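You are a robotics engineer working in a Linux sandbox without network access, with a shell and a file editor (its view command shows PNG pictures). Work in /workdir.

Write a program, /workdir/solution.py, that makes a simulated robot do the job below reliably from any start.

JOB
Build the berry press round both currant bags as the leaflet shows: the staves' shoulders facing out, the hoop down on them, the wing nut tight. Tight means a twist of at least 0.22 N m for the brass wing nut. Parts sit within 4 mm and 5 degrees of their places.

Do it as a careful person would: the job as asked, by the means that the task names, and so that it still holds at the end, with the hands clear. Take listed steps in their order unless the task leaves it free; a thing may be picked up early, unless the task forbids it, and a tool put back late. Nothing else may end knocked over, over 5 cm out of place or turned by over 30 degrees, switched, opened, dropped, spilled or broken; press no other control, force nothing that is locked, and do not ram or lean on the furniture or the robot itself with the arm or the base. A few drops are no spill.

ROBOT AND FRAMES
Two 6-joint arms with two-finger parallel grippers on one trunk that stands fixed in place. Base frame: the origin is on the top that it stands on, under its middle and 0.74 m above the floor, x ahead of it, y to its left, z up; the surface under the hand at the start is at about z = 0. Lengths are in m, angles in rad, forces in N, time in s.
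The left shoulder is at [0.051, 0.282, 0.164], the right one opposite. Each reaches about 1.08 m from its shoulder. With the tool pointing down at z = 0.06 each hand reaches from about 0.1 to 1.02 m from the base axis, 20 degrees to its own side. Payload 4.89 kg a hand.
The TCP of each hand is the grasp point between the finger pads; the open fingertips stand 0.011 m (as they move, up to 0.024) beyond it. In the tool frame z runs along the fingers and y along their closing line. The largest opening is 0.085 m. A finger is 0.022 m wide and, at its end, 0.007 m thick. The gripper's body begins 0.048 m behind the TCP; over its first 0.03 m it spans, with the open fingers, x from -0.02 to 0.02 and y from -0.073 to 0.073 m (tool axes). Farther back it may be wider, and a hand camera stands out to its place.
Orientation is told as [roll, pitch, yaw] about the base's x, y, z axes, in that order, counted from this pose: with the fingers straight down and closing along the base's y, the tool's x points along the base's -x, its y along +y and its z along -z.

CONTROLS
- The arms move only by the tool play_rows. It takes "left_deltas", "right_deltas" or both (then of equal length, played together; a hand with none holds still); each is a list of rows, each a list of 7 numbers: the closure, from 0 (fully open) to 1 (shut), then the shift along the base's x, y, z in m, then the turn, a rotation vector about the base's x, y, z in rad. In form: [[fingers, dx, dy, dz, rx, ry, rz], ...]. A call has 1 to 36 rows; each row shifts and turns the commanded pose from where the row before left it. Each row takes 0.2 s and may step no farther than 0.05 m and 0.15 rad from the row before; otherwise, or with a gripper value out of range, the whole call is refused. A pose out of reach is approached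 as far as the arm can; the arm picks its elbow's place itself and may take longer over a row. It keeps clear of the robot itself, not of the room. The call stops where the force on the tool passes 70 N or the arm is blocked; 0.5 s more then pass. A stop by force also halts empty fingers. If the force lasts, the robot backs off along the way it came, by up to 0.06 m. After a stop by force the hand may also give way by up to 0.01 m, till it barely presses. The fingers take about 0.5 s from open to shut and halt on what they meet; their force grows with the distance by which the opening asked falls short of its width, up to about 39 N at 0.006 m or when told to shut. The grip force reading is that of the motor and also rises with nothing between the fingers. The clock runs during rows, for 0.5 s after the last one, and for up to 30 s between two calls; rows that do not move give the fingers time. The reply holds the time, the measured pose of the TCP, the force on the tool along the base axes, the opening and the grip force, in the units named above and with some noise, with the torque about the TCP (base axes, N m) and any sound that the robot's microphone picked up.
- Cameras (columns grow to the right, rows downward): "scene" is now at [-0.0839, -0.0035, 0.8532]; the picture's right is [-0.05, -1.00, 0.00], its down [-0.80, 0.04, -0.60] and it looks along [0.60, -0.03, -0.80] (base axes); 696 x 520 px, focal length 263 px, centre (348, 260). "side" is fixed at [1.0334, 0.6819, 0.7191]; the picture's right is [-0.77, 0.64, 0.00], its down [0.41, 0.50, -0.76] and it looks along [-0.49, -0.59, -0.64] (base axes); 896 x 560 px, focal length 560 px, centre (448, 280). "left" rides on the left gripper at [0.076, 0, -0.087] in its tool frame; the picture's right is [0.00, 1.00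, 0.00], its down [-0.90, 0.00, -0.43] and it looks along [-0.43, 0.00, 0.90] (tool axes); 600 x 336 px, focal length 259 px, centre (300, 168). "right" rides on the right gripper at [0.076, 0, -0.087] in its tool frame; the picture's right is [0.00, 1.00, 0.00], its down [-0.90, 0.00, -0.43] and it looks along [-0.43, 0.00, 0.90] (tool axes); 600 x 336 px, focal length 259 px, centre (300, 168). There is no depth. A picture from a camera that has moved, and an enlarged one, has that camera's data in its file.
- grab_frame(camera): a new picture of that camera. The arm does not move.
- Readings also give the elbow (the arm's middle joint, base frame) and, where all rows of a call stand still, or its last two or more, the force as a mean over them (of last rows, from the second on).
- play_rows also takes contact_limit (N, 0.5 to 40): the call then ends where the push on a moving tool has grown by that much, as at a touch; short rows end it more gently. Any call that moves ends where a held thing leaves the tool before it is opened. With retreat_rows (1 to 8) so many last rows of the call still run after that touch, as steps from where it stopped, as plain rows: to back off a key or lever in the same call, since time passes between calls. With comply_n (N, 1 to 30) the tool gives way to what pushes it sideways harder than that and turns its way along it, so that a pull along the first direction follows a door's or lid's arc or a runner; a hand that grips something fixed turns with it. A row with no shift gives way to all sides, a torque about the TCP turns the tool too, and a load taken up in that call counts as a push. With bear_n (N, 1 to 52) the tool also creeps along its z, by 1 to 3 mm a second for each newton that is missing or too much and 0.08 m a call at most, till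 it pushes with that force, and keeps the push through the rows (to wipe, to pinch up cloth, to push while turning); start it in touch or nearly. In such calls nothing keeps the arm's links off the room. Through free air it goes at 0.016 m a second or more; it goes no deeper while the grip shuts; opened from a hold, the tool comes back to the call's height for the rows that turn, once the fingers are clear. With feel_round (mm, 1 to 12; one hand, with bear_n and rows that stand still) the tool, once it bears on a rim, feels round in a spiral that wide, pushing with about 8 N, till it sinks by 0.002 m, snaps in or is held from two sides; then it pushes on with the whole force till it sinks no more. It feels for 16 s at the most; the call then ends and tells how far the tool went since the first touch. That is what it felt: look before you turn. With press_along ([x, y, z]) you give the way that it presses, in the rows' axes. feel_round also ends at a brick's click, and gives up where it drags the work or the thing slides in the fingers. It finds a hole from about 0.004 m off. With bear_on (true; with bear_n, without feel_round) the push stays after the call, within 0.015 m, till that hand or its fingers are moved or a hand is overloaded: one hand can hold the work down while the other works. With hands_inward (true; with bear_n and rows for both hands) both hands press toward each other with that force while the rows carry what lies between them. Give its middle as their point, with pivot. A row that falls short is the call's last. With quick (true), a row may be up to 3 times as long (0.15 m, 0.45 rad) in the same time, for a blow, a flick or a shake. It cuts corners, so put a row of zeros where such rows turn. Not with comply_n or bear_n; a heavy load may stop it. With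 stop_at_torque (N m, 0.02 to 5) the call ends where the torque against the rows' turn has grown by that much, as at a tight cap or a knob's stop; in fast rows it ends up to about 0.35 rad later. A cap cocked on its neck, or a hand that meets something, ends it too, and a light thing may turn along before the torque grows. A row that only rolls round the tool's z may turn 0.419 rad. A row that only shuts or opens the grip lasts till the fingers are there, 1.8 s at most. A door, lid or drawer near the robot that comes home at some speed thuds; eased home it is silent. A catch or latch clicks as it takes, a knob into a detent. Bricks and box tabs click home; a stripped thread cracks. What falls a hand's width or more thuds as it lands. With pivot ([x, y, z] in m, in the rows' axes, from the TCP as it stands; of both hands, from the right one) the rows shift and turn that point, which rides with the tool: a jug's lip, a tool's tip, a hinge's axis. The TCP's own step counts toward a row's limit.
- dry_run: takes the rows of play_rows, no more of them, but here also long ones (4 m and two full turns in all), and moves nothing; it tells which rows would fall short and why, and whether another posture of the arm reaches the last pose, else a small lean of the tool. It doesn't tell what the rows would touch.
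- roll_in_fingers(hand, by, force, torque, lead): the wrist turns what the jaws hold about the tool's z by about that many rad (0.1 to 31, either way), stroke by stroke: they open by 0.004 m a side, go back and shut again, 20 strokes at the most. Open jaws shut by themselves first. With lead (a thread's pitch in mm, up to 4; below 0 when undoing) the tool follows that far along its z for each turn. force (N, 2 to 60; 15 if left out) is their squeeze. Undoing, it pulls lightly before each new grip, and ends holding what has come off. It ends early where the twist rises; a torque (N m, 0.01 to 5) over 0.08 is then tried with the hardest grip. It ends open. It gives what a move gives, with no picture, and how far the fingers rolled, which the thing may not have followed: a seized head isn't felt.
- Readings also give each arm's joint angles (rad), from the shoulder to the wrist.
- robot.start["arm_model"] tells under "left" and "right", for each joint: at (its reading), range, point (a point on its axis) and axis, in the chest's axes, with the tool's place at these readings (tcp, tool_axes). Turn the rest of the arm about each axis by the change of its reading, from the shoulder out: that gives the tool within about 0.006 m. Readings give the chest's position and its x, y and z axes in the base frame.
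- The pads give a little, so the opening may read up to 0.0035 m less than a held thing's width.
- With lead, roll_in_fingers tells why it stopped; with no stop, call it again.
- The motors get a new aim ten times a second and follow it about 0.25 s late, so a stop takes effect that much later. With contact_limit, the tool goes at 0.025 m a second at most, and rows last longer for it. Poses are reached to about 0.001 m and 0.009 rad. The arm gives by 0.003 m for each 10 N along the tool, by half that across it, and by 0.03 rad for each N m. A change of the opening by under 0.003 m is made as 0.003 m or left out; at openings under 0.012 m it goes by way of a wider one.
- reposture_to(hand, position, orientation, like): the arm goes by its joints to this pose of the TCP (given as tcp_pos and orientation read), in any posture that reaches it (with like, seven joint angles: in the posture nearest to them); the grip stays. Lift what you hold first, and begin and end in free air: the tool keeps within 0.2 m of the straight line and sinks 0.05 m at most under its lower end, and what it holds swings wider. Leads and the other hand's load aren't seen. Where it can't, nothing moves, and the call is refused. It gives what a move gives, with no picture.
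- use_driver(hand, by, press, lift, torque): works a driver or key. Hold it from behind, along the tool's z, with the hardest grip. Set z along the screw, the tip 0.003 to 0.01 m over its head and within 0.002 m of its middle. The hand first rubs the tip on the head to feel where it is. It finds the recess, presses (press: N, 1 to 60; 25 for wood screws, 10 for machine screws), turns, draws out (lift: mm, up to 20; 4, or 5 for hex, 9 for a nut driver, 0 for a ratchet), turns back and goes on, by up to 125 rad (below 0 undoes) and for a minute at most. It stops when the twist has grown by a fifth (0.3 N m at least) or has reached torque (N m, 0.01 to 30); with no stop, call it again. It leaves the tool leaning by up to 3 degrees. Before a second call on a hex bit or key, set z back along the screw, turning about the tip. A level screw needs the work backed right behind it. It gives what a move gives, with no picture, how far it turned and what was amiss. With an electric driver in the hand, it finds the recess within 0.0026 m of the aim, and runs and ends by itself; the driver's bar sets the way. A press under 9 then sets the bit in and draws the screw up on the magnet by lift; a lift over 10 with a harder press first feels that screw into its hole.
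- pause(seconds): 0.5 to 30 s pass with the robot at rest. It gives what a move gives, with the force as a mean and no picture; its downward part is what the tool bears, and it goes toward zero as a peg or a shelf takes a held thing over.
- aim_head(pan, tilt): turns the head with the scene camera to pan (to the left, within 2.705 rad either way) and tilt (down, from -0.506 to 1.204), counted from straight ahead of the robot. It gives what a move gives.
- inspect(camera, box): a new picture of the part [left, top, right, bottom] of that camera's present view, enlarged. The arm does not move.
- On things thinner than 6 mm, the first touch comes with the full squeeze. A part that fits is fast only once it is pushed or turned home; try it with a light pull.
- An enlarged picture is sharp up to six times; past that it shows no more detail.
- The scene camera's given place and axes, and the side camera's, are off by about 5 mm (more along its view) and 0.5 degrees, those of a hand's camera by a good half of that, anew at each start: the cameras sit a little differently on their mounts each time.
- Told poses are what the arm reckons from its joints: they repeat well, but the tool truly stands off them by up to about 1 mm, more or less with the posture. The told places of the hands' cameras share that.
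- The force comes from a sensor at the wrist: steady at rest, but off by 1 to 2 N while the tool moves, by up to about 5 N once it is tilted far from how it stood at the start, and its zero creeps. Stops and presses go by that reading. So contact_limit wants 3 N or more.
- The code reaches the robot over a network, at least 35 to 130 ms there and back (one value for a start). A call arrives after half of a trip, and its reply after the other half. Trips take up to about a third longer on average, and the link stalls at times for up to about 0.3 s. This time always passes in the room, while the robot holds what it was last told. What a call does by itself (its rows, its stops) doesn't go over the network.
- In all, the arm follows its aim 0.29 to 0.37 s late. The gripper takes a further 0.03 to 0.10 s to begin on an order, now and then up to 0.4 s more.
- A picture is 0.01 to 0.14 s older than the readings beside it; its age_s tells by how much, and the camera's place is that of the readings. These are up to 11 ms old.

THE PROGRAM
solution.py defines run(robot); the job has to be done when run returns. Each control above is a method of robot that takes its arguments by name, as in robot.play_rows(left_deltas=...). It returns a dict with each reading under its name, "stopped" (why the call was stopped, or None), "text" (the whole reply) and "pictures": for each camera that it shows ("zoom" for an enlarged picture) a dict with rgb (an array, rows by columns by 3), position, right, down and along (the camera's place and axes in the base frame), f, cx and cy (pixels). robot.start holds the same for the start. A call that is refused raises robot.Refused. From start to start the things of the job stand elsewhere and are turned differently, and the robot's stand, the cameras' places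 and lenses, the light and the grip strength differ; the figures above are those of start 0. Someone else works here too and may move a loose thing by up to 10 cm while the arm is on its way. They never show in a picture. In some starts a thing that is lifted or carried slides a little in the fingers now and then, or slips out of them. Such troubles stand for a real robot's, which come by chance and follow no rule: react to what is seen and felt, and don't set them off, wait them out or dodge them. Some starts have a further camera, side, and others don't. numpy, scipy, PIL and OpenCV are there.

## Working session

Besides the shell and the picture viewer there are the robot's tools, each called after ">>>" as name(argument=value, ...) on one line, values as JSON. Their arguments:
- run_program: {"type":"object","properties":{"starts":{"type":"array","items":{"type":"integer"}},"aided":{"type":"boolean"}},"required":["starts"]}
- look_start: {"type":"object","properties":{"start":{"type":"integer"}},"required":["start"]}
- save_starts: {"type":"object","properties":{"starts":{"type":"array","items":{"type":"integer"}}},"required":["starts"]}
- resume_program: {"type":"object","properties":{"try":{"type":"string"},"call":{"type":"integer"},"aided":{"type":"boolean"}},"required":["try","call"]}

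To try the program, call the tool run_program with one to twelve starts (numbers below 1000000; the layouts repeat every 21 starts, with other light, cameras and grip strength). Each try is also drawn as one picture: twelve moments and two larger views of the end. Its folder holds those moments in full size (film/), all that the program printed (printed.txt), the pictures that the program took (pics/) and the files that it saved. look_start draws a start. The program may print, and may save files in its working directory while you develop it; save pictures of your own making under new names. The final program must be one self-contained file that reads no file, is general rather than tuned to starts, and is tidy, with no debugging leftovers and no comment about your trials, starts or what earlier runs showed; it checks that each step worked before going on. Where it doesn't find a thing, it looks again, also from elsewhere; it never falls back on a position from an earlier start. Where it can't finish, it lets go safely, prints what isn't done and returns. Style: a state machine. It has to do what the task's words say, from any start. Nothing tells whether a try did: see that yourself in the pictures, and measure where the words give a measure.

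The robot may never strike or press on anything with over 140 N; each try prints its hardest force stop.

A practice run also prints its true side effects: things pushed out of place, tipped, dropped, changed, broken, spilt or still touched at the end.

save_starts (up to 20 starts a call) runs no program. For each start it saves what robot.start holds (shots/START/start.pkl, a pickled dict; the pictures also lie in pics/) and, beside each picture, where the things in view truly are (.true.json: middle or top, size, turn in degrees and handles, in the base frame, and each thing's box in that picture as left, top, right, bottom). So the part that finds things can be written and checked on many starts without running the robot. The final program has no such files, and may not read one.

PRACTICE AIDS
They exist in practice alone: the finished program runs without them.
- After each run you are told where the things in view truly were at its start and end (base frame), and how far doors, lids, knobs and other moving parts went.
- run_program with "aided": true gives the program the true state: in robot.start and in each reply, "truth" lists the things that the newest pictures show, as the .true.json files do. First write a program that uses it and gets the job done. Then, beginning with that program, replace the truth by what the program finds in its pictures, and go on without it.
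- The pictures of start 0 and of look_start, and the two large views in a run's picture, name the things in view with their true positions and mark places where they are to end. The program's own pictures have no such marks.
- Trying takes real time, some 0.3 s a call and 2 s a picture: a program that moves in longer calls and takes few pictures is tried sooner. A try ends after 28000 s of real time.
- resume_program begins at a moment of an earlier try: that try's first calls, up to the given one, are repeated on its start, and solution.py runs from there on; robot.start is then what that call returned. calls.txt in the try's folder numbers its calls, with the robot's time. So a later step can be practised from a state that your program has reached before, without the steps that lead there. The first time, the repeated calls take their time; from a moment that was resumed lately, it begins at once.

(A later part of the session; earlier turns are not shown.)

```bash
cd /workdir && cat src/50_find.py
```

```text
# ---------------------------------------------------------------- finding the parts

VOXEL = 4 * MM
FOUND, LIKELY, STILL_THERE = 0.5, 0.44, 0.4
TABLE_FRONT, TABLE_SIDE, MAT_SIDE = 0.71, 0.68, 0.305


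def ramp(value, low, high):
    return np.clip((value - low) / (high - low), 0, 1)


def on_table(points):
    """Whether points lie over the table, counted from its middle line."""
    return (points[..., 0] < TABLE_FRONT) & (np.abs(points[..., 1]) < TABLE_SIDE)


def colours(view):
    """For each material, how much each pixel looks like it. The table's wood is the reference."""
    logs = cv2.GaussianBlur(np.log(view.rgb.astype(np.float32) + 5), (0, 0), 1.3)
    red, green, blue = logs.transpose(2, 0, 1)
    tones = np.stack([logs.mean(2), red - blue, 2 * green - red - blue])
    spots = view.on_level(np.indices(view.size).T[::4, ::4], 0)
    few = tones[:, ::4, ::4]
    wood = (few[1] > 0.3) & (few[2] > -0.3) & (spots[..., 0] < 0.68) & (np.abs(spots[..., 1]) < 0.66)
    light, warm, green = tones - np.median(few[:, wood | ~wood.any()], axis=1)[:, None, None]
    yellow = green - 0.16 * warm - 0.06 * light
    plain = (wood & (np.abs(yellow[::4, ::4]) < 0.06)).astype(np.float32)
    around, weight = (cv2.GaussianBlur(image, (0, 0), 20) for image in (plain * yellow[::4, ::4], plain))
    yellow -= cv2.resize(np.minimum(around / (weight + 0.05), 0.01), tuple(view.size))
    return {"oak": ramp(yellow, 0.025, 0.06) * ramp(warm, -0.3, -0.15) * ramp(green, 0.3, 0.2),
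            "beech": ramp(yellow, 0.04, 0.08) * ramp(warm, -0.55, -0.45) * ramp(green, 0.3, 0.2),
            "walnut": ramp(green + 0.1 * light, -0.06, -0.12) * ramp(green, -0.45, -0.3) * ramp(warm, -0.6, -0.45),
            "muslin": ramp(warm, -0.9, -0.75) * ramp(warm, -0.25, -0.35) * ramp(light, -0.5, -0.1),
            "iron": ramp(warm, -0.95, -0.8) * ramp(warm, -0.3, -0.45) * ramp(green, 0.03, -0.02) * ramp(light, 0.2, -0.1),
            "brass": ramp(green, 0.15, 0.3) * ramp(warm, -0.4, -0.2)}


def outline(view, items):
    """The pixels that the posed shapes cover."""
    mask = np.zeros(view.rgb.shape[:2], np.uint8)
    for shape, frame in items:
        for solid in shape.solids:
            corners = carry(frame, solid.corners)
            if view.local(corners)[:, 2].min() > 5 * MM:
                cv2.fillConvexPoly(mask, cv2.convexHull(np.round(view.project(corners)).astype(np.int32)), 1)
    return cv2.dilate(mask, np.ones((5, 5), np.uint8)) > 0


class Kind:
    """One kind of part.

    `rests` are the ways it can lie, the usual ones first, `twins` are turns that leave it the same,
    and `sure` is the edge score from which on its pose is not doubted.
    """

    def __init__(self, name, shape, colour, count, usual, unusual=(), twins=(), tilts=(), step=10, sure=0.64):
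        self.name, self.shape, self.colour, self.count = name, shape, colour, count
        self.usual, self.rests, self.twins = list(usual), [*usual, *unusual], [np.eye(3), *twins]
        self.tilts, self.step, self.sure = tilts, step, sure
        draw = np.random.default_rng(0).uniform
        cloud = draw(shape.corners.min(0) - 10 * MM, shape.corners.max(0) + 10 * MM, (20000, 3))
        depth = shape.distance(cloud)
        self.inside, self.around = cloud[depth < -0.7 * MM][:90], cloud[(depth > 4 * MM) & (depth < 9 * MM)][:150]

    def attitudes(self, wide):
        leans = [turn(angle * DEG * axis) for angle in (self.tilts if not wide else (15, 30, 45))
                 for axis in layer(circle(1, 8 if wide else 4), 0)]
        return [rot_z(yaw * DEG) @ lean @ rest for rest in (self.rests if wide else self.usual)
                for lean in (np.eye(3), *leans) for yaw in range(0, 360, 15 if wide else self.step)]


HALF_TURN = rot_z(np.pi)
UPRIGHT = np.eye(3)
THICKNESSES = [(BOARD, 12 * MM), (PLATE, 6 * MM), (NUT, 22 * MM)]
ON_SIDES = [rot_y(np.pi / 2), rot_y(-np.pi / 2), rot_x(np.pi / 2), rot_x(-np.pi / 2)]
KINDS = {kind.name: kind for kind in (
    Kind("bag", BAG, "muslin", 2, [UPRIGHT], ON_SIDES[2:], tilts=(11, 21), sure=0.52),
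    Kind("stave", STAVE, "oak", 10, [UPRIGHT, *ON_SIDES]),
    Kind("hoop", HOOP, "iron", 1, [UPRIGHT], twins=[HALF_TURN], step=6),
    Kind("board", BOARD, "beech", 2, [UPRIGHT], [rot_x(np.pi / 2), rot_x(np.pi)], tilts=(11, 21)),
    Kind("block", BLOCK, "walnut", 2, [UPRIGHT], [rot_y(np.pi / 2)], twins=[HALF_TURN], tilts=(11, 21)),
    Kind("plate", PLATE, "iron", 1, [UPRIGHT], [rot_x(np.pi / 2), rot_x(np.pi)], twins=[HALF_TURN], tilts=(11, 21)),
    Kind("nut", NUT, "brass", 1, [UPRIGHT], [rot_x(np.pi / 2), rot_x(np.pi)], twins=[HALF_TURN]))}


class Part(Thing):
    def __init__(self, kind, frame):
        super().__init__(kind.shape, frame)
        self.kind = kind
        self.placings, self.parked, self.failed_grasps = 0, False, []


def items(things):
    return [(thing.shape, thing.frame) for thing in things]


def nearby(things, point, reach):
    return [thing for thing in things if np.linalg.norm(thing.middle - point) < thing.shape.radius + reach]


def neighbours(part, things):
    """The shapes and poses of the other parts that may hide a part."""
    return items(other for other in nearby(things, part.middle, 0.2) if isinstance(other, Part) and other is not part)


def sunk_by(shape, frame, things):
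    """How far a posed shape reaches under the top of the table or of a mat."""
    points, (*half, top) = carry(frame, shape.corners), (MAT.max(0) - [5, 5, 0]) * MM
    over = [np.all(np.abs(carry(inverse(mat.frame), points)[:, :2]) < half, axis=1) for mat in things if mat.shape in (RACK, TRAY)]
    return (top * np.any(over, axis=0) - points[:, 2]).max()


def settle(views, part, guess, things, reaches=(2.5, 1.5, 1, 1), give=LOOSE):
    """Fits a part from a guess, and again from higher up if it sinks in. Gives the score, less if it still does, and the pose."""
    shape, others = part.shape, neighbours(part, things)
    frame = fit(views, shape, guess, others, reaches, give)
    depth, toward = sunk_by(shape, frame, things), np.mean([view.eye for view in views], axis=0) - carry(frame, shape.middle)
    if depth > 4 * MM:
        frame = fit(views, shape, shifted(frame, depth * toward / max(toward[2], 0.05)), others, reaches, np.minimum(give, LEVEL))
    return edge_score(views, shape, frame, others) - 0.25 * ramp(sunk_by(shape, frame, things), 4 * MM, 10 * MM), frame


def first(pair):
    return pair[0]


def standing(shape, axes):
    """The pose of a shape that rests on the origin."""
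    return pose(-axes @ shape.middle * [1, 1, 0] - UP * (shape.corners @ axes[2]).min(), axes)


def look_alikes(shape, frame):
    """The other poses in which a part's body fills nearly the same room.

    A stave may have its shoulder turned round, and one that lies may be rolled or end for end.
    A block may be rolled, and a flat part on the table may lie upside down.
    """
    if shape is STAVE or shape is BLOCK:
        rolled_staves = [rot_z(roll * DEG) @ flip for roll in range(0, 360, 30) for flip in (UPRIGHT, rot_x(np.pi))]
        turns = [rot_x(45 * DEG)] if shape is BLOCK else rolled_staves[1:] if abs(frame[2, 2]) < 0.9 else [HALF_TURN]
        return [frame @ pose(shape.middle, axes) @ pose(-shape.middle) for axes in turns]
    flipped = [frame @ pose(UP * thickness, rot_z(yaw * DEG) @ rot_y(np.pi))
               for flat, thickness in THICKNESSES if flat is shape for yaw in (-8, 0, 8)]
    return [frame for frame in flipped if -4 * MM < carry(frame, shape.corners)[:, 2].min() < 30 * MM]


def by_seam(views, frame, others):
    """A bag's pose, turned end over end if the views tell so: its two ends differ only by the stitches on the top."""
    flipped, votes = frame @ pose(BAG.middle, rot_y(np.pi)) @ pose(-BAG.middle), 0
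    for view, (sign, guess) in itertools.product(views, ((1, frame), (-1, flipped))):
        points = carry(guess, SEAM)
        pixels = view.project(points)
        if unit(view.eye - points[0]) @ guess[:3, 2] > 0.4 and (view.holds(pixels) & view.unhidden(points, others)).mean() > 0.8:
            tones = sample(view.tones(1), pixels[None])[0].mean(1)
            dashes = (ndimage.grey_closing(tones, 17) - tones).reshape(5, -1).max(1)
            votes += sign if np.median(dashes) > 0.08 else -sign
    return frame if votes >= 0 else flipped


def locate(views, shape, frame, reach, turns, step=4 * MM):
    """Finds a large thing that stands level within `reach` of a pose, at one of the turns (degrees)."""
    for shifts, angles, slack in ((square_grid(reach, step), turns, 0.8 * step),
                                  (square_grid(2 * step, step / 3), np.arange(-3, 3.1, 0.75), step / 4)):
        frame = max((slide(views, shape, frame @ pose(axes=rot_z(angle * DEG)), shifts, slack) for angle in angles), key=first)[1]
    frame = fit(views, shape, frame, reaches=(2, 1.5, 1), give=FLAT)
    return edge_score(views, shape, frame), frame


class Search:
    """Looks for parts in a box of space that several views show. `middle` is the y of the table's middle line."""

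    def __init__(self, views, low, high, middle):
        self.views, self.low = views, np.array(low)
        self.size = np.ceil((np.array(high) - low) / VOXEL).astype(int)
        self.colours = [colours(view) for view in views]
        self.floors = [~on_table(view.on_level(np.indices(view.size).T, 0) - middle * Y_AXIS) for view in views]
        points = (self.low + VOXEL * np.indices(self.size).reshape(3, -1).T).astype(np.float32)
        self.pixels = []
        for view in views:
            pixels = np.round(view.project(points)).astype(np.int32)
            self.pixels.append(np.where(view.holds(pixels), pixels[:, 1] * view.size[0] + pixels[:, 0], -1))

    def evidence(self, colour, known, overhang=False):
        """For each voxel, the share of the views that show the colour there and can't explain it."""
        alike = {"oak", "beech"} if colour in ("oak", "beech") else {colour}
        same = [thing for thing in known if thing.shape is LEAFLET or isinstance(thing, Part) and thing.kind.colour in alike]
        total, count = 0.0, 0.5
        for view, maps, floor, pixels in zip(self.views, self.colours, self.floors, self.pixels):
            weight = np.where(outline(view, items(thing for thing in known if isinstance(thing, Part))), maps[colour], 1)
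            weight[outline(view, view.hand + items(same)) | floor & (not overhang)] = 0
            total = total + np.append(weight * maps[colour], np.float32(0))[pixels]
            count = count + np.append(weight, np.float32(0))[pixels]
        return ((total / count) ** 2).reshape(self.size)

    def guesses(self, kind, evidence, spot, known, wide):
        """The poses near a spot that fill the evidence best. A wide search also tries odd attitudes, and on top of things."""
        floors = np.array([0, 8, 16]) * MM
        if wide:
            under = Ground(known).heights(self.low + VOXEL * np.array([*spot, 0]) + square_grid(0.02, 0.01))
            floors = np.append(floors, np.minimum(under, self.low[2] + VOXEL * self.size[2] - 0.04))
        pad = int(2 * kind.shape.radius / VOXEL) + 8
        local = np.pad(evidence, pad)[spot[0]:spot[0] + 2 * pad + 1, spot[1]:spot[1] + 2 * pad + 1]
        strides = np.array([local.shape[1] * local.shape[2], local.shape[2], 1])
        local, reach = local.ravel(), 0.8 * kind.shape.radius
        shifts = np.round(square_grid(reach, VOXEL) / VOXEL).astype(int)
        shifts = shifts[np.linalg.norm(shifts, axis=1) * VOXEL <= reach]
        shifts = np.vstack([shifts + [0, 0, floor] for floor in np.unique(np.round(floors / VOXEL).astype(int))])
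        cells = (shifts + pad) @ strides
        ranked = []
        for axes in kind.attitudes(wide):
            frame = standing(kind.shape, axes)
            inside, around = (carry(frame, points) for points in (kind.inside, kind.around))
            inside, around = (np.round((points - self.low * UP) / VOXEL).astype(int) @ strides
                              for points in (inside, around[around[:, 2] > 0]))
            rough = np.argsort(-local[cells[:, None] + inside[:12]].sum(1))[:150]
            worth = local[cells[rough, None] + inside].mean(1) - local[cells[rough, None] + around].mean(1)
            where = (self.low + VOXEL * np.array([*spot, 0])) * [1, 1, 0] + VOXEL * shifts[rough[worth.argmax()]]
            ranked.append((worth.max(), shifted(frame, where)))
        return sorted(ranked, key=first, reverse=True)

    def traced(self, kind, spot):
        """Guesses for an upright part near a spot from its edges alone, since shade can hide a pale part's colour."""
        where = (self.low + VOXEL * np.array([*spot, 0])) * [1, 1, 0]
        shifts = np.vstack([square_grid(0.8 * kind.shape.radius, VOXEL) + [0, 0, floor * MM] for floor in (0, 8)])
        frames = [shifted(standing(kind.shape, rot_z(yaw * DEG)), where) for yaw in range(0, 360, kind.step)]
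        return sorted((slide(self.views, kind.shape, frame, shifts, 2.5 * MM) for frame in frames), key=first, reverse=True)[:8]

    def match(self, kind, guesses, known):
        """The guess that the pictures' edges bear out best, or a pose that looks nearly the same, with its score."""
        views, part, wide = self.views, Part(kind, guesses[0][1]), (4, 2.5, 1.5, 1, 1)
        others, shifts = neighbours(part, known), np.vstack([square_grid(6 * MM, 2 * MM) + z * MM * UP for z in (-8, -4, 0, 4)])
        slid = sorted((slide(views, kind.shape, frame, shifts, 1.2 * MM, others) for _, frame in guesses[:40]), key=first, reverse=True)
        rough = max((settle(views, part, frame, known, (3, 2, 1.5)) for _, frame in slid[:6]), key=first)[1]
        score, best = settle(views, part, rough, known, wide)
        lengthwise = np.outer(np.arange(-24, 25, 1.5) * MM, best[:3, 2])
        alike = [slide(views, kind.shape, frame, lengthwise, MM, others)[1] for frame in (best, *look_alikes(kind.shape, best))]
        return max([(score, best), *(settle(views, part, frame, known, wide) for frame in alike)], key=first)

    def find(self, kind, count, known, wide=False):
        """Up to `count` parts of a kind that aren't known yet."""
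        rows, columns = np.indices(self.size[:2])
        found, tried = [], np.zeros(rows.shape, bool)
        for _ in range(count + 6):
            evidence = self.evidence(kind.colour, known + found)
            blobs = (ndimage.gaussian_filter(evidence, 1.2) - ndimage.uniform_filter(evidence, (25, 25, 3))).max(2)
            if kind.colour == "muslin" and not wide:
                blobs[ndimage.binary_dilation(ndimage.minimum_filter(evidence.max(2), 22) > 0.3, iterations=24)] = 0
            spot = np.unravel_index(np.where(tried, 0, blobs).argmax(), blobs.shape)
            guesses = self.guesses(kind, evidence, spot, known, wide)
            worth = guesses[0][0]
            if wide and kind.shape is BAG and worth > 0.08:
                guesses = self.traced(kind, spot) + guesses
            score, frame = self.match(kind, guesses, known + found) if worth > 0.08 else (0, None)
            note('      search', kind.name, wide, blobs[spot], worth, score, level=2)  # dev
            if score > (FOUND if worth < 0.43 else LIKELY) and not overlaps(Part(kind, frame), known + found):
                found.append(Part(kind, frame))
                if len(found) == count:
                    break
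            else:
                tried |= np.hypot(rows - spot[0], columns - spot[1]) * VOXEL < 0.6 * kind.shape.radius
        return found

    def reconsider(self, part, known):
        """Searches widely round a part that fits the views poorly, and takes a pose that fits clearly better."""
        score = edge_score(self.views, part.shape, part.frame, neighbours(part, known))
        if score < part.kind.sure or part.failed_grasps:
            spot = np.clip(np.round((part.middle - self.low) / VOXEL).astype(int), 0, self.size - 1)[:2]
            guesses = self.guesses(part.kind, self.evidence(part.kind.colour, known), spot, known, wide=True)
            other_score, frame = self.match(part.kind, guesses, known)
            note("  reconsider", part.kind.name, score, other_score, apart(frame, part.frame)[1] / DEG)  # dev
            if other_score > score + 0.05 and not overlaps(Part(part.kind, frame), known):
                part.frame = frame

    def cloth(self, known):
        """The largest white heap that is no bag, or None."""
        tall = [thing for thing in known if carry(thing.frame, thing.shape.corners)[:, 2].max() > 0.045]
        solid = self.evidence("muslin", tall, overhang=True)[..., :int((0.1 - self.low[2]) / VOXEL)] > 0.6
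        labels, count = ndimage.label(ndimage.binary_opening(solid, np.ones((4, 4, 2))))
        sizes = np.bincount(labels.ravel())[1:]
        if not count or sizes.max() < 3000:
            return None
        points = self.low + VOXEL * np.argwhere(labels == sizes.argmax() + 1)
        points = np.vstack([points, points * [1, 1, 0] - 0.03 * UP]) / MM
        return Thing(Shape([points[ConvexHull(points).vertices]], spacing=200, skin=15), np.eye(4), soft=8)


def overlaps(part, things):
    """Whether a part would sink into the table, into another part, or under the floor of the press's dish."""
    points = carry(part.frame, part.kind.inside)
    sunk = points[:, 2] < 0
    for thing in nearby(things, part.middle, part.shape.radius):
        if isinstance(thing, Part) or thing.shape is BASE:
            sunk |= thing.shape.distance(carry(inverse(thing.frame), points)) < (-11 * MM if thing.shape is BASE else 0)
    return sunk.mean() > 0.15
```

```bash
cd /workdir && cat src/65_place.py
```

```text
# ---------------------------------------------------------------- the workplace

SOCKET_TURNS = np.array([pose(axes=rot_z(k * 36 * DEG)) for k in range(10)])
PLACES = {
    "bag": [pose(axes=axes) @ pose([0, 0.5 * MM, 31 * MM]) for axes in (UPRIGHT, HALF_TURN)],
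    "stave": list(SOCKET_TURNS @ pose([67 * MM, 0, 30 * MM])),
    "hoop": [pose([0, 0, 105 * MM])],
    "board": [pose([0, 0, 100 * MM], axes) for axes in (UPRIGHT, HALF_TURN)],
    "block": [pose([x * MM, 0, 128 * MM], rot_z(np.pi / 2)) for x in (-25, 25)],
    "plate": [pose([0, 0, 152 * MM])],
    "nut": [pose([0, 0, 170 * MM])]}
LEEWAYS = np.linspace((2.4 * MM, 2.5 * DEG), (4 * MM, 5 * DEG), 4)
CLOSE, FAIR, ALLOWED = 0, 1, 3

UNSEEN = Thing(Shape([box(300, 750, -700, 700, 0, 200)], spacing=200, skin=30), np.eye(4))
SURVEY = [(0.44, 0.56, 0.42), (0.30, 0.33, 0.32), (0.44, 0.30, 0.30), (0.57, 0.33, 0.32), (0.44, 0.04, 0.18)]
ELSEWHERE = [(0, 0, 0, 0.54), (0.04, -0.05, -0.05, 0.5), (0.02, 0.05, 0.04, 0.42), (0.01, -0.07, 0.02, 0.56)]
ROUND_BASE = [(0, 0, 0), (-0.13, 0, 0), (0, 0.14, -1.5), (0.12, 0, -2.4), (0, -0.11, 1.4), (0.08, 0.1, 0)]
SETTLED = np.array([20 * MM, 20 * MM, 0.3 * MM, 0.1 * DEG, 0.1 * DEG, 20 * DEG])


class Setback(Exception):
    """A step did not go as planned. The job frees the hand, looks round and carries on from what it sees."""


class Stuck(Exception):
    """The job cannot go on."""


def follow_part(views, part, things, reach=5 * MM, give=LOOSE):
    """Fits a part near where it was. Gives the score and the pose, which is turned round if that fits clearly better."""
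    slid = slide(views, part.shape, part.frame, square_grid(reach, 1.25 * MM), 0.8 * MM, neighbours(part, things))[1]
    best = max((settle(views, part, guess, things, give=give) for guess in (part.frame, slid)), key=first)
    alike = [settle(views, part, guess, things, give=give) for guess in look_alikes(part.shape, best[1])]
    return max([best, *((score - 0.06, frame) for score, frame in alike)], key=first)


def along_rib(views, frame):
    """Of the ten turns at which the base's sockets fit, the one at which its rib and its spout fit too."""
    return max(frame @ SOCKET_TURNS, key=lambda option: slide(views, RIB_AND_SPOUT, option, square_grid(2 * MM, MM), MM)[0])


class Workplace:
    """What is known of the table, and the ways to look at it and to move over it."""

    def __init__(self, robot):
        self.robot = robot
        self.left, self.right = Arm(robot, "left"), Arm(robot, "right")
        self.left.other, self.right.other = self.right, self.left
        self.behind = Thing(BEHIND, np.eye(4))
        self.leaflet = self.base = self.cloth = None
        self.mats, self.loose, self.built = {}, [], {}
        self.arm, self.part, self.held = self.right, None, None
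        self.rounds = 0

    # ------------------------------------------------------------ what is known

    def parts(self):
        return [*self.loose, *self.built.values()]

    def missing(self, name):
        return max(KINDS[name].count - sum(part.kind.name == name for part in self.parts()), 0)

    def things(self, but=None):
        things = [self.behind, self.leaflet, self.base, self.cloth, *self.mats.values(), *self.parts()]
        return [thing for thing in things if thing is not None and thing is not but] + [UNSEEN] * (len(self.mats) < 2)

    def ground(self, give=0.0):
        return Ground(self.things(but=self.part if self.held is not None else None), give)

    def move_base(self, frame):
        frame = pose([*frame[:2, 3], 0], rot_z(heading(frame[:, 0])))
        for part in self.built.values():
            part.frame = frame @ inverse(self.base.frame) @ part.frame
        self.base.frame = frame

    def forget(self, part):
        self.loose = [other for other in self.loose if other is not part]

    def open_slots(self, name):
        return [slot for slot in range(len(PLACES[name])) if (name, slot) not in self.built]

    def misfit(self, part, slot):
        """How far a part is from a place: distance and angle."""
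        place = self.base.frame @ PLACES[part.kind.name][slot]
        angle = min(apart(part.frame, place @ pose(axes=twin))[1] for twin in part.kind.twins)
        return np.linalg.norm(part.middle - carry(place, part.shape.middle)), angle

    def sits(self, part, slot, leeway):
        """Whether a part sits in a place. The leeway widens, up to what the job allows, each time it is put in anew."""
        return np.all(self.misfit(part, slot) < LEEWAYS[np.clip(part.placings - 1, leeway, ALLOWED)])

    # ------------------------------------------------------------ moving about

    def points(self, arm):
        load = [carry(self.held, self.part.shape.skin)] if self.held is not None and arm is self.arm else []
        return np.vstack([hand_points(arm.width), *load])

    def try_to_go(self, arm, end, give=0.0):
        frames = route(arm, self.ground(give), arm.pose, end, self.points(arm))
        if frames is None:
            note("no route", arm.name, end[:3, 3])  # dev
            return False
        stopped = arm.follow(frames)
        if stopped or apart(arm.pose, end)[0] > 8 * MM:
            raise Setback(f"the {arm.name} arm did not arrive: {stopped}")
        return True

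    def go(self, arm, *ends):
        """Goes to the first of the poses to which there is a way."""
        for end in ends:
            there = np.dot(apart(arm.pose, end), (1, 0.2)) < 3 * MM
            if there or self.try_to_go(arm, end) or self.try_to_go(arm, end, BOLD):
                return
        raise Setback(f"there is no way for the {arm.name} arm")

    def raised(self, arm, tool, least=0.0):
        """The pose over `tool` from which the hand and its load can travel."""
        return shifted(tool, UP * max(least, self.ground().depth(carry(tool, self.points(arm)), TRAVEL_MARGIN)))

    def clear_away(self, arm):
        """Makes way for an arm: the other one goes to its parking place."""
        if apart(arm.other.pose, arm.other.parking)[0] > 0.01:
            self.go(arm.other, arm.other.parking, arm.other.waiting)

    def stand_by(self):
        for arm in (self.arm, self.arm.other):
            self.go(arm, arm.waiting)

    # ------------------------------------------------------------ the leaflet

    def find_leaflet(self):
        """Finds the leaflet's stand in the head's picture. It keeps its known place while the arms hide it."""
        view = View(self.robot.grab_frame(camera="scene")["pictures"]["scene"])
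        shifts = square_grid(0.17, 5 * MM)
        slid = sorted((slide([view], LEAFLET, pose([0.27, 0, 0], rot_z(angle * DEG)), shifts, 4 * MM)
                       for angle in range(-20, 21, 2)), key=first, reverse=True)
        fits = [fit([view], LEAFLET, frame, reaches=(8, 5, 3, 3), give=FLAT) for _, frame in slid[:4]]
        if self.leaflet is None or slid[0][0] > FOUND:
            self.leaflet = Thing(LEAFLET, max(fits, key=lambda frame: edge_score([view], LEAFLET, frame)), soft=0)
        note("leaflet", slid[0][0], self.leaflet.frame[:2, 3], heading(self.leaflet.frame[:, 0]) / DEG)  # dev

    def leaflet_grips(self, shift):
        """The arms and their poses on the leaflet's top edge that serve for a shift, the freest first."""
        frame, behind, options = self.leaflet.frame, Ground([self.behind]), []
        down = unit(frame[:3, :3] @ [143, 0, -267.5])
        for arm, along, lean in itertools.product((self.left, self.right), np.arange(0, 0.191, 0.01), range(-30, 31, 10)):
            closing = arm.side * unit(np.cross(down, frame[:3, 1]))
            approach = np.cos(lean * DEG) * down - arm.side * np.sin(lean * DEG) * frame[:3, 1]
            grip = pose(carry(frame, [-0.144, arm.side * along, 0.267]) + 5 * MM * down,
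                        np.column_stack([np.cross(closing, approach), closing, approach]))
            tools = np.array([shifted(grip, share * shift - back * down) for share in (0, 1) for back in (0, 0.05)])
            if arm.side * (2 * frame[1, 3] + shift[1]) <= 0.02 and arm_room(arm, tools, behind, arm.other.pose).min() > 0:
                room = (behind.distance(posture(arm.side, tools)[1]) - BALLS).min()
                options.append((room - abs(lean) * 0.1 * MM, arm, grip, tools[1]))
        return [option[1:] for option in sorted(options, key=first, reverse=True)[:20]]

    def drag_leaflet(self, shift):
        """Takes the leaflet's stand by its top edge and shifts it. Tells whether an arm had a way to do so."""
        self.stand_by()
        for arm, grip, backed in self.leaflet_grips(shift):
            if self.try_to_go(arm, backed):
                self.arm = arm
                arm.set_width(0.05)
                arm.move(grip, 0.08, contact_limit=8)
                arm.set_width(0)
                arm.move(shifted(arm.pose, shift), 0.05, contact_limit=15)
                self.leaflet.frame = shifted(self.leaflet.frame, (arm.pose - grip)[:3, 3] * [1, 1, 0])
                arm.set_width(0.04)
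                arm.move(shifted(arm.pose, (backed - grip)[:3, 3]), 0.1)
                self.go(arm, arm.waiting)
                return True
        return False

    def slide_leaflet(self, goal):
        """Slides the leaflet's stand to a place, in stages where no grip serves for the whole way."""
        for _ in range(5):
            shift = goal - self.leaflet.frame[:3, 3]
            if np.linalg.norm(shift) < 12 * MM or not any(self.drag_leaflet(share * shift) for share in (1, 0.5, 0.25)):
                break
            self.find_leaflet()

    # ------------------------------------------------------------ looking round

    def aim_camera(self, arm, eye, target, swing=0.0):
        """Brings an arm's camera to a place and opens the fingers out of its sight. Tells whether there was a way."""
        there = self.try_to_go(arm, looking(eye, target, arm.side * swing))
        if there and arm.width < 0.08:
            arm.set_width(WIDEST)
        return there

    def survey_views(self, arm):
        """Views of an arm's side of the table, from other places in each round."""
        self.clear_away(arm)
        *shift, ahead = ELSEWHERE[self.rounds % len(ELSEWHERE)]
        views = [arm.wide_view() for x, y, aim in SURVEY
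                 if self.aim_camera(arm, np.add([x, y, 0.5], shift) * [1, arm.side, 1], [ahead, arm.side * aim, 0])]
        if len(views) < 2:
            raise Setback(f"the {arm.name} arm cannot look round")
        return views

    def basket(self):
        """The base with the staves that stand in it."""
        return Group([(BASE, np.eye(4)), *((STAVE, PLACES[name][slot]) for name, slot in self.built if name == "stave")])

    def refit_base(self, views, reach=5 * MM):
        """Fits the base near where it was. Tells whether it is there."""
        score, frame = follow_part(views, Thing(self.basket(), self.base.frame), self.parts(), reach, SETTLED)
        note("  base", score, (frame - self.base.frame)[:3, 3] / MM, wrap(heading(frame[:, 0]) - heading(self.base.frame[:, 0])) / DEG)  # dev
        if score > STILL_THERE:
            self.move_base(frame)
        return score > STILL_THERE

    def find_base(self, views):
        if self.base is not None and self.refit_base(views[-3:], 10 * MM):
            return
        score, frame = locate(views[-3:], self.basket(), pose([0.48, 0, 0]), 0.2, range(0, 360 if self.built else 36, 6))
        note("base", score, frame[:2, 3], heading(frame[:, 0]) / DEG)  # dev
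        if score < 0.25:
            raise Setback("the press's base is not in sight")
        if self.built:
            self.move_base(min(frame @ SOCKET_TURNS, key=lambda frame: apart(frame, self.base.frame)[1]))
        else:
            self.base = Thing(BASE, along_rib(views, frame))

    def calibrate_camera(self, arm, views):
        """Finds how the camera sits on its mount, from views all round the base."""
        middle = self.base.frame[:3, 3] + 0.06 * UP
        close = [arm.view((125, 70, 475, 266)) for x, y, swing in ROUND_BASE
                 if self.aim_camera(arm, middle + [x, arm.side * y, 0.33], middle, swing)]
        frame, mount = calibrate(close + views[-3:], BASE, self.base.frame)
        note("mount", arm.name, len(close), mount[:3, 3] / MM, turn_vector(mount[:3, :3]) / DEG, edge_score(close, BASE, frame), frame[:2, 3], heading(frame[:, 0]) / DEG)  # dev
        if edge_score(close, BASE, frame) < 0.6:
            self.base = None
            raise Setback("the press's base does not look as it should")
        self.move_base(frame if self.built else along_rib(close, frame))
        arm.mount = mount
        for view in views:
            view.camera = view.told @ mount

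    def work_views(self):
        """Views of the press from over it and from two sides. They have to show its base where it was."""
        arm, hoop = self.arm, self.base.frame @ PLACES["hoop"][0]
        views = [arm.close_view(HOOP, hoop) for x, y, swing in ROUND_BASE[:3]
                 if self.aim_camera(arm, hoop[:3, 3] + [x, arm.side * y, 0.285], hoop[:3, 3], swing)]
        if not views or not self.refit_base(views):
            raise Setback("the press's base is not where it was")
        return views

    def find_nut_on_spindle(self, views):
        """Counts the nut as built in if it sits on the spindle, at any height and turn."""
        place, heights = self.base.frame @ PLACES["nut"][0], np.outer(np.arange(-2, 18) * MM, UP)
        frame = max((slide(views, NUT, place @ pose(axes=rot_z(angle * DEG)), heights, MM) for angle in range(0, 180, 5)), key=first)[1]
        frame = fit(views, NUT, frame, reaches=(2, 1.5, 1), give=SETTLED)
        note("  nut on spindle", edge_score(views, NUT, frame), (frame - place)[:3, 3] / MM)  # dev
        if edge_score(views, NUT, frame) > FOUND:
            self.loose = [part for part in self.loose if part.shape is not NUT]
            self.built["nut", 0] = Part(KINDS["nut"], frame)

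    def audit_place(self, views, name, slot):
        """Counts a place as filled just if the views show a part in it."""
        known = self.built.pop((name, slot), None)
        part = known or Part(KINDS[name], self.base.frame @ PLACES[name][slot])
        doubles = [other for other in self.loose if other.kind is part.kind and np.linalg.norm(other.middle - part.middle) < 15 * MM]
        score, part.frame = follow_part(views, part, [other for other in self.parts() if other not in doubles], 2.5 * MM, SETTLED)
        note("  audit", name, slot, score, self.misfit(part, slot)[0] / MM, self.misfit(part, slot)[1] / DEG, bool(known))  # dev
        if score > (STILL_THERE if known else FOUND) and self.sits(part, slot, FAIR):
            self.loose = [other for other in self.loose if other not in doubles]
            self.built[name, slot] = part
        elif known:
            self.loose.append(known)

    def audit(self):
        """Looks closely at the places of the step that was begun last and of the one that is due."""
        views = self.work_views()
        if not self.open_slots("plate"):
            self.find_nut_on_spindle(views)
        begun = [name for name in KINDS if len(self.open_slots(name)) < KINDS[name].count]
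        due = [name for name in KINDS if self.open_slots(name)]
        for name in KINDS:
            if name in begun[-1:] + due[:1] and name != "nut":
                for slot in range(KINDS[name].count):
                    self.audit_place(views, name, slot)
        show("review", views[-1], list(self.built.values()))  # dev

    def take_stock(self, arm, views):
        """Finds the mat, the loose parts and the cloth on an arm's side of the table."""
        usual = ("bag", "stave", "plate") if arm is self.right else ("nut", "hoop", "board", "block")
        names = KINDS if len(self.mats) == 2 else usual
        shape = TRAY if arm is self.left else RACK
        self.mats[arm.name] = Thing(shape, locate(views, shape, pose([0.51, 0.31 * arm.side, 0]), 0.16, range(-14, 15, 2))[1])
        for part in [part for part in self.loose if part.middle[1] * arm.side > -0.05]:
            score, part.frame = follow_part(views, part, self.things())
            note("  again", part.kind.name, score, level=2)  # dev
            if score < STILL_THERE:
                self.forget(part)
        middle = self.mats[arm.name].frame[1, 3] - arm.side * MAT_SIDE
        low, high = sorted((middle + arm.side * (TABLE_SIDE + 0.02), middle - arm.side * 0.14))
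        search = Search(views, [0.16, low, -8 * MM], [TABLE_FRONT, high, 0.22 if self.built else 0.12], middle)
        for wide, name in itertools.product((False, True), names):
            if self.missing(name):
                self.loose += search.find(KINDS[name], self.missing(name), self.things(), wide)
        for part in self.loose:
            if part.middle[1] * arm.side > -0.05:
                search.reconsider(part, self.things(but=part))
        if arm is self.right:
            self.cloth = search.cloth(self.things(but=self.cloth))
        note("stock", arm.name, "missing", {name: self.missing(name) for name in KINDS if self.missing(name)})  # dev
        show("stock", views[len(views) // 2], [self.base, self.mats[arm.name], *self.parts(), *filter(None, [self.cloth])])  # dev
```

```bash
cd /workdir && sed -n 1,300p src/70_job.py
```

```text
# ---------------------------------------------------------------- the job

class Way:
    """How a part comes down to its place (mm).

    It passes the spindle's tip `aside` of its aim, goes slowly over the last `entry`, and is safe to
    let go once it is within `caught` of its seat.
    """

    def __init__(self, entry, caught, aim=(0, 0, 0), aside=0):
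        self.entry, self.caught, self.aim, self.aside = entry * MM, caught * MM, pose(np.array(aim) * MM), aside * MM


WAYS = {"bag": Way(18, 7, (0, 1, 0), 4), "stave": Way(20, 11), "hoop": Way(26, 12), "board": Way(30, 7, (0, 0.5, 0), 4),
        "block": Way(6, 6), "plate": Way(48, 8), "nut": Way(22, 8, (0, 0, 11))}
ONTO_TABLE = Way(6, 100)
FEELERS = layer(circle(2 * MM, 6), 0)

RESTING = np.array([5 * MM, 5 * MM, 0.3 * MM, 0.5 * DEG, 0.5 * DEG, 5 * DEG])
MEASURED = np.array([5 * MM, 5 * MM, MM, 0.5 * DEG, 0.5 * DEG, 5 * DEG])
FIRM = np.array([MM, 1.5 * MM, MM, 2 * DEG, 0.7 * DEG, 3 * DEG])
SLID = np.array([2 * MM, MM, 2 * MM, 2 * DEG, 5 * DEG, 2 * DEG])

STROKE = 2.9
HUB_FLATS = np.array([-36, 0, 36, 144, 180, 216]) * DEG
SNUG, TIGHT = 0.25, 0.37
MOST_TRANSFERS, MOST_STROKES, MOST_SETBACKS = 80, 40, 10


class Job(Workplace):
    """The state machine. Each state does one thing and returns the next state."""

    def __init__(self, robot):
        super().__init__(robot)
        self.transfer = self.way_back = self.leaflet_home = self.trouble = None
        self.transfers = self.strokes = self.setbacks = self.refuges = 0
        self.leaflet_aside, self.idle_twist, self.tight = 0.0, 0.0, False

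    def run(self, state):
        while state:
            try:
                state = state()
            except Exception as trouble:
                note("!!", type(trouble).__name__, trouble, level=0)  # dev
                if not isinstance(trouble, (Setback, Stuck)): note(traceback.format_exc(), level=int(self.setbacks > 0))  # dev
                self.setbacks += 1
                if self.trouble is None and (isinstance(trouble, Stuck) or self.setbacks > MOST_SETBACKS):
                    self.trouble, self.setbacks = trouble, MOST_SETBACKS
                state = self.recover if self.setbacks <= MOST_SETBACKS + 5 else self.report

    # ------------------------------------------------------------ getting ready

    def begin(self):
        for arm in (self.left, self.right):
            if arm.pose[2, 3] < 0.4:
                arm.move(shifted(arm.pose, UP * (0.4 - arm.pose[2, 3])))
        return self.make_room

    def make_room(self):
        """Slides the leaflet between the shoulders, where the upper arms pass it on both sides, or off a part beside it."""
        self.find_leaflet()
        frame, working = self.leaflet.frame, self.arm
        if self.leaflet_home is None:
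            self.leaflet_home = frame[:3, 3]
        corners = carry(frame, [[-0.115, y, 0.215] for y in (-0.21, 0.21)])
        sideways = (self.leaflet_aside - corners[:, 1].mean()) / frame[1, 1] * frame[:3, 1]
        self.slide_leaflet(frame[:3, 3] + sideways + X_AXIS * max(0.14 - corners[:, 0].min() - sideways[0], 0))
        self.arm = working
        return self.survey

    def survey(self):
        """Looks over the table, first on the side where the work was, and again from elsewhere if parts are missing."""
        arms = [self.arm, self.arm.other] * 2
        for look, arm in enumerate(arms):
            self.rounds += bool(self.mats) and arm is arms[0]
            self.arm, views = arm, self.survey_views(arm)
            self.find_base(views)
            if arm.mount is UNKNOWN_MOUNT:
                self.calibrate_camera(arm, views)
            if self.transfers and not look:
                self.audit()
            self.take_stock(arm, views)
            if not any(self.missing(name) for name in KINDS):
                break
        return self.choose

    # ------------------------------------------------------------ planning a step

    def choose(self):
        """Takes the next step of the leaflet and picks a part, an arm and a grasp for it."""
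        checkpoint(self)  # dev
        name = next((name for name in KINDS if self.open_slots(name)), None)
        if self.tight or self.trouble:
            return self.tidy
        if name is None:
            return self.return_to_nut
        self.transfers += 1
        if self.transfers > MOST_TRANSFERS:
            raise Stuck(f"the {name} does not go to its place")
        parts = sorted((part for part in self.loose if part.kind.name == name),
                       key=lambda part: (tilt_of(part.frame) > 40 * DEG, np.linalg.norm(part.middle - self.base.middle)))
        if not parts:
            raise Setback(f"no {name} is in sight")
        strays = [part for part in self.loose if np.linalg.norm((part.middle - self.base.frame[:3, 3])[:2]) < 0.11]
        blockers = sorted((part for part in nearby(self.loose, parts[0].middle, 0.1) if part not in parts),
                          key=lambda part: np.linalg.norm(part.middle - parts[0].middle))
        toppled = [part for part in parts if tilt_of(part.frame) > 25 * DEG]
        fit_in, shift = self.plan_fitting, self.plan_shifting
        inside = [part for part in strays if part in parts]
        if self.plan_any((inside, fit_in)):
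            return self.approach
        if any(self.accept(part, ALLOWED) for part in inside):
            return self.choose
        if (self.plan_any((strays, shift))
                or self.plan_any((parts, fit_in), (parts, shift), (toppled, self.plan_passing), (blockers, shift))
                or self.plan_any((strays + toppled, self.plan_plucking))):
            return self.approach
        middle = parts[0].middle
        if not self.leaflet_aside and LEAFLET.distance(carry(inverse(self.leaflet.frame), middle)) < 0.1:
            self.arm = self.left if middle[1] > 0 else self.right
            self.leaflet_aside = -0.09 * self.arm.side
            return self.make_room
        raise Setback(f"no {name} can be reached")

    def plan_any(self, *ways):
        """Takes the first of the ways, given as (parts, planner), that has a plan, and a bold plan only if none has."""
        return any(self.pick_best(*way, rank, give) for give, way, rank in itertools.product((0.0, BOLD), ways, (0, 1)))

    def pick_best(self, parts, plan, rank, give):
        """Plans for each part with its nearer (rank 0) or its farther arm, and keeps the best plan."""
        options = []
        for part in parts:
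            nearer = self.left if part.middle[1] + 0.1 * self.arm.side > self.base.frame[1, 3] else self.right
            arm = nearer.other if rank else nearer
            transfer = plan(arm, part, give)
            if transfer:
                options.append((transfer.merit / (1 + len(part.failed_grasps)), arm, part, transfer))
                if options[-1][0] > 0.6:
                    break
        if options:
            _, self.arm, self.part, self.transfer = max(options, key=first)
            note("==", self.part.kind.name, self.transfer.slot, self.arm.name, self.part.middle, "merit", self.transfer.merit, self.transfer.pick_slack / MM, self.transfer.place_slack / MM, "give", give, "t", self.arm.reply["clock"])  # dev
        return bool(options)

    def plan_fitting(self, arm, part, give):
        """A transfer into the press, the far places first. A tight way in serves where there is no free one."""
        kind, grasps, things = part.kind, FITTING[part.kind.name], self.things(but=part)
        aims = {slot: self.base.frame @ PLACES[kind.name][slot] @ WAYS[kind.name].aim for slot in self.open_slots(kind.name)}
        slots = sorted(aims, key=lambda slot: arm.side * carry(aims[slot], kind.shape.middle)[1])
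        picks = pick_rating(arm, part, grasps, Ground(things, give))
        for ground, some in itertools.product((Ground(things), Ground(things, BOLD)), (slots[:2], slots[2:])):
            goals = [(slot, aims[slot] @ pose(axes=twin)) for slot in some for twin in kind.twins]
            transfer = best_transfer(arm, part, grasps, goals, ground, picks)
            if transfer:
                return transfer
        return None

    def plan_shifting(self, arm, part, give):
        """A transfer to a free spot. A part that was set down there before has to end more upright."""
        grasps, things = SHIFTING[part.kind.name], self.things(but=part)
        picks = pick_rating(arm, part, grasps, Ground(things, give))
        return set_down(arm, part, grasps, picks, things, np.round(part.frame[2, 2]) + (0.5 if part.parked else -0.5))

    def plan_passing(self, arm, part, give):
        """A transfer to the other hand, for a part that one hand cannot stand upright."""
        grasps, things = SHIFTING[part.kind.name], self.things(but=part)
        return pass_on(arm, part, grasps, pick_rating(arm, part, grasps, Ground(things, give)), things)

    def plan_plucking(self, arm, part, give):
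        """A transfer to a free spot, for a part that lies so that the fingers cannot meet its faces."""
        grasps, things = rough_grasps(part), self.things(but=part)
        picks, ground = pick_rating(arm, part, grasps, Ground(things, give)), Ground(things)
        spots = free_poses(arm, ground, part.shape, part.frame[:3, :3], 2) if picks[0].any() else ()
        return best_transfer(arm, part, grasps, [(None, goal) for goals in spots for goal in goals[::2]], ground, picks)

    # ------------------------------------------------------------ looking closely

    def confirm(self, views, reach):
        """Measures the part in close views. The newest one has to show it there by itself."""
        part = self.part
        score, frame = follow_part(views, part, self.things(), reach, RESTING if len(views) < 2 else MEASURED)
        newest = edge_score(views[-1:], part.shape, frame, neighbours(part, self.parts()))
        note("  seen", score, "newest", newest, (carry(frame, part.shape.middle) - part.middle) / MM, apart(frame, part.frame)[1] / DEG, "tilt", tilt_of(frame) / DEG, "z", carry(frame, part.shape.corners)[:, 2].min() / MM)  # dev
        if score < STILL_THERE or newest < 0.33:
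            show("lost", views[-1], [part], self.parts())  # dev
            self.forget(part)
            raise Setback(f"the {part.kind.name} is not where it was")
        if score < part.kind.sure and len(views) > 1 and not part.failed_grasps:
            show("doubt", views[-1], [part], self.parts())  # dev
            raise Setback(f"the {part.kind.name} does not lie as it seemed")
        part.frame = by_seam(views, frame, neighbours(part, self.parts())) if part.shape is BAG else frame

    def look_at_part(self):
        return self.arm.close_view(self.part.shape, self.part.frame)

    def look_at_base(self):
        view = self.arm.close_view(BASE, self.base.frame)
        if not any(self.refit_base([view], reach * MM) for reach in (5, 15)):
            show("nobase", view, [self.base], self.parts())  # dev
            raise Setback("the press's base is not where it was")
        show("base", view, [self.base, *self.built.values(), self.part])  # dev

    def look_in_hand(self):
        """Measures how the part sits in the fingers. Tells whether it could be made out."""
        tool, shape = self.arm.pose, self.part.shape
        views = [self.arm.close_view(shape, tool @ self.held)]

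        def fitted(guess, give, doubt):
            frame = fit(views, shape, guess, reaches=(3, 2, 1.5, 1, 0.7), give=give, axes=tool[:3, :3])
            pads = frame @ inverse(self.held) @ PADS
            shift, angle = apart(pads, tool @ PADS)
            sideways = min(np.linalg.norm((pads - tool @ PADS)[:2, 3]) / (2.5 * MM), 1.2)
            return edge_score(views, shape, frame) - doubt * (1 + sideways + shift / (20 * MM) + angle / (30 * DEG)), frame

        def best_slid(turns, shifts):
            guesses = [tool @ PADS @ pose(axes=axes) @ inverse(PADS) @ self.held for axes in turns]
            return sorted((slide(views, shape, guess, shifts, 0.8 * MM) for guess in guesses), key=first, reverse=True)

        along, across = tool[:3, [0, 2]], np.outer(np.arange(-3, 3.1, 1.5) * MM, tool[:3, 1])
        swings = [rot_y(swing * DEG) @ rot_x(lean * DEG) for swing in range(-30, 31, 3) for lean in range(-4, 5, 2)]
        twists = [rot_y(swing * DEG) @ turn(twist * DEG * self.held[:3, 2]) for swing in (-4, 0, 4) for twist in range(-15, 16, 3)]
        slid = best_slid(swings, square_grid(16.5 * MM, 1.5 * MM, along))[:6]
        slid += best_slid(twists, np.vstack(square_grid(9 * MM, 1.5 * MM, along) + across[:, None]))[:3]
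        options = [fitted(tool @ self.held, FIRM, 0), *(fitted(frame, SLID, 0.04) for _, frame in slid)]
        score, self.part.frame = max(options, key=first)
        change = inverse(PADS) @ inverse(tool) @ self.part.frame @ inverse(self.held) @ PADS  # dev
        note("  in hand", options[0][0], max(o[0] for o in options[1:]), change[:3, 3] / MM, turn_vector(change[:3, :3]) / DEG, self.arm.width / MM)  # dev
        show("held", views[0], [self.part])  # dev
        self.held = inverse(tool) @ self.part.frame
        return score > 0.28

    def accept(self, part, leeway=CLOSE):
        """Counts a part as built in if it sits in an open place."""
        name = part.kind.name
        for slot in self.open_slots(name):
            if self.misfit(part, slot)[0] < 10 * MM: note("  misfit", self.misfit(part, slot)[0] / MM, self.misfit(part, slot)[1] / DEG)  # dev
            if name != "nut" and self.sits(part, slot, leeway):
                self.forget(part)
                self.built[name, slot], self.setbacks = part, 0
                return True
        return False

    # ------------------------------------------------------------ moving a part

    def approach(self):
        """Comes over the part and looks at it from two places."""
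        arm, part, transfer = self.arm, self.part, self.transfer
        self.clear_away(arm)
        planned, tool = part.frame, part.frame @ transfer.grasp.frame
        arm.set_width(transfer.grasp.width + transfer.pick_slack)
        ready = shifted(tool, APPROACH * way_out(tool))
        asides = [shifted(ready, way * 0.05 * tool[:3, 1]) for way in (1, -1)]
        if not any(self.try_to_go(arm, self.raised(arm, aside, 0.07)) for aside in asides):
            self.go(arm, self.raised(arm, ready, 0.07))
        views = [self.look_at_part()]
        self.confirm(views, 8 * MM)
        if apart(part.frame, planned)[0] > 3 * MM or apart(part.frame, planned)[1] > 10 * DEG:
            return self.choose
        self.go(arm, self.raised(arm, ready))
        if arm.move(ready, 0.1, contact_limit=8):
            raise Setback("the hand met something on its way down")
        views.append(self.look_at_part())
        self.confirm(views, 3 * MM)
        show("approach", views[-1], [part], self.parts())  # dev
        shift, angle = apart(part.frame, planned)
        if shift > 3 * MM or angle > 3 * DEG or not part.placings and self.accept(part):
            self.rise()
            return self.choose
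        return self.grip

    def grip(self):
        arm, part, grasp = self.arm, self.part, self.transfer.grasp
        tool = part.frame @ grasp.frame
        arm.move(shifted(tool, APPROACH * way_out(tool)), 0.05)
        if arm.creep(tool, 4 * MM, 6) and apart(arm.pose, tool)[0] > 3 * MM:
            raise Setback(f"the fingers met something at the {part.kind.name}")
        if not arm.close_on(grasp):
            raise Setback(f"the fingers did not close on the {part.kind.name}")
        note("  gripped", (arm.width - grasp.width) / MM, arm.squeeze, arm.force)  # dev
        held = inverse(arm.pose) @ part.frame
        held[1, 3] = inverse(grasp.frame)[1, 3]
        if arm.creep(shifted(arm.pose, 0.02 * UP), 4 * MM, 20):
            raise Setback(f"the {part.kind.name} did not come up")
        self.held, self.refuges = held, 0
        self.way_back = Transfer(grasp, 0, part.frame, self.transfer.pick_slack, 0)
        return self.bring

    def bring(self):
        """Carries the part over its goal and measures both there."""
        arm, part, transfer = self.arm, self.part, self.transfer
        if part.kind.name == "nut" and transfer.slot is not None:
            transfer.goal = transfer.goal @ pose(axes=rot_z(STROKE - roll_of(arm.side, transfer.goal @ inverse(self.held))))
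        tool = transfer.goal @ inverse(self.held)
        self.go(arm, self.raised(arm, tool))
        made_out = self.look_in_hand()
        if transfer.slot is None:
            return self.hand_over if transfer.onward else self.lower
        shift, angle = apart(transfer.goal @ inverse(self.held), tool)
```

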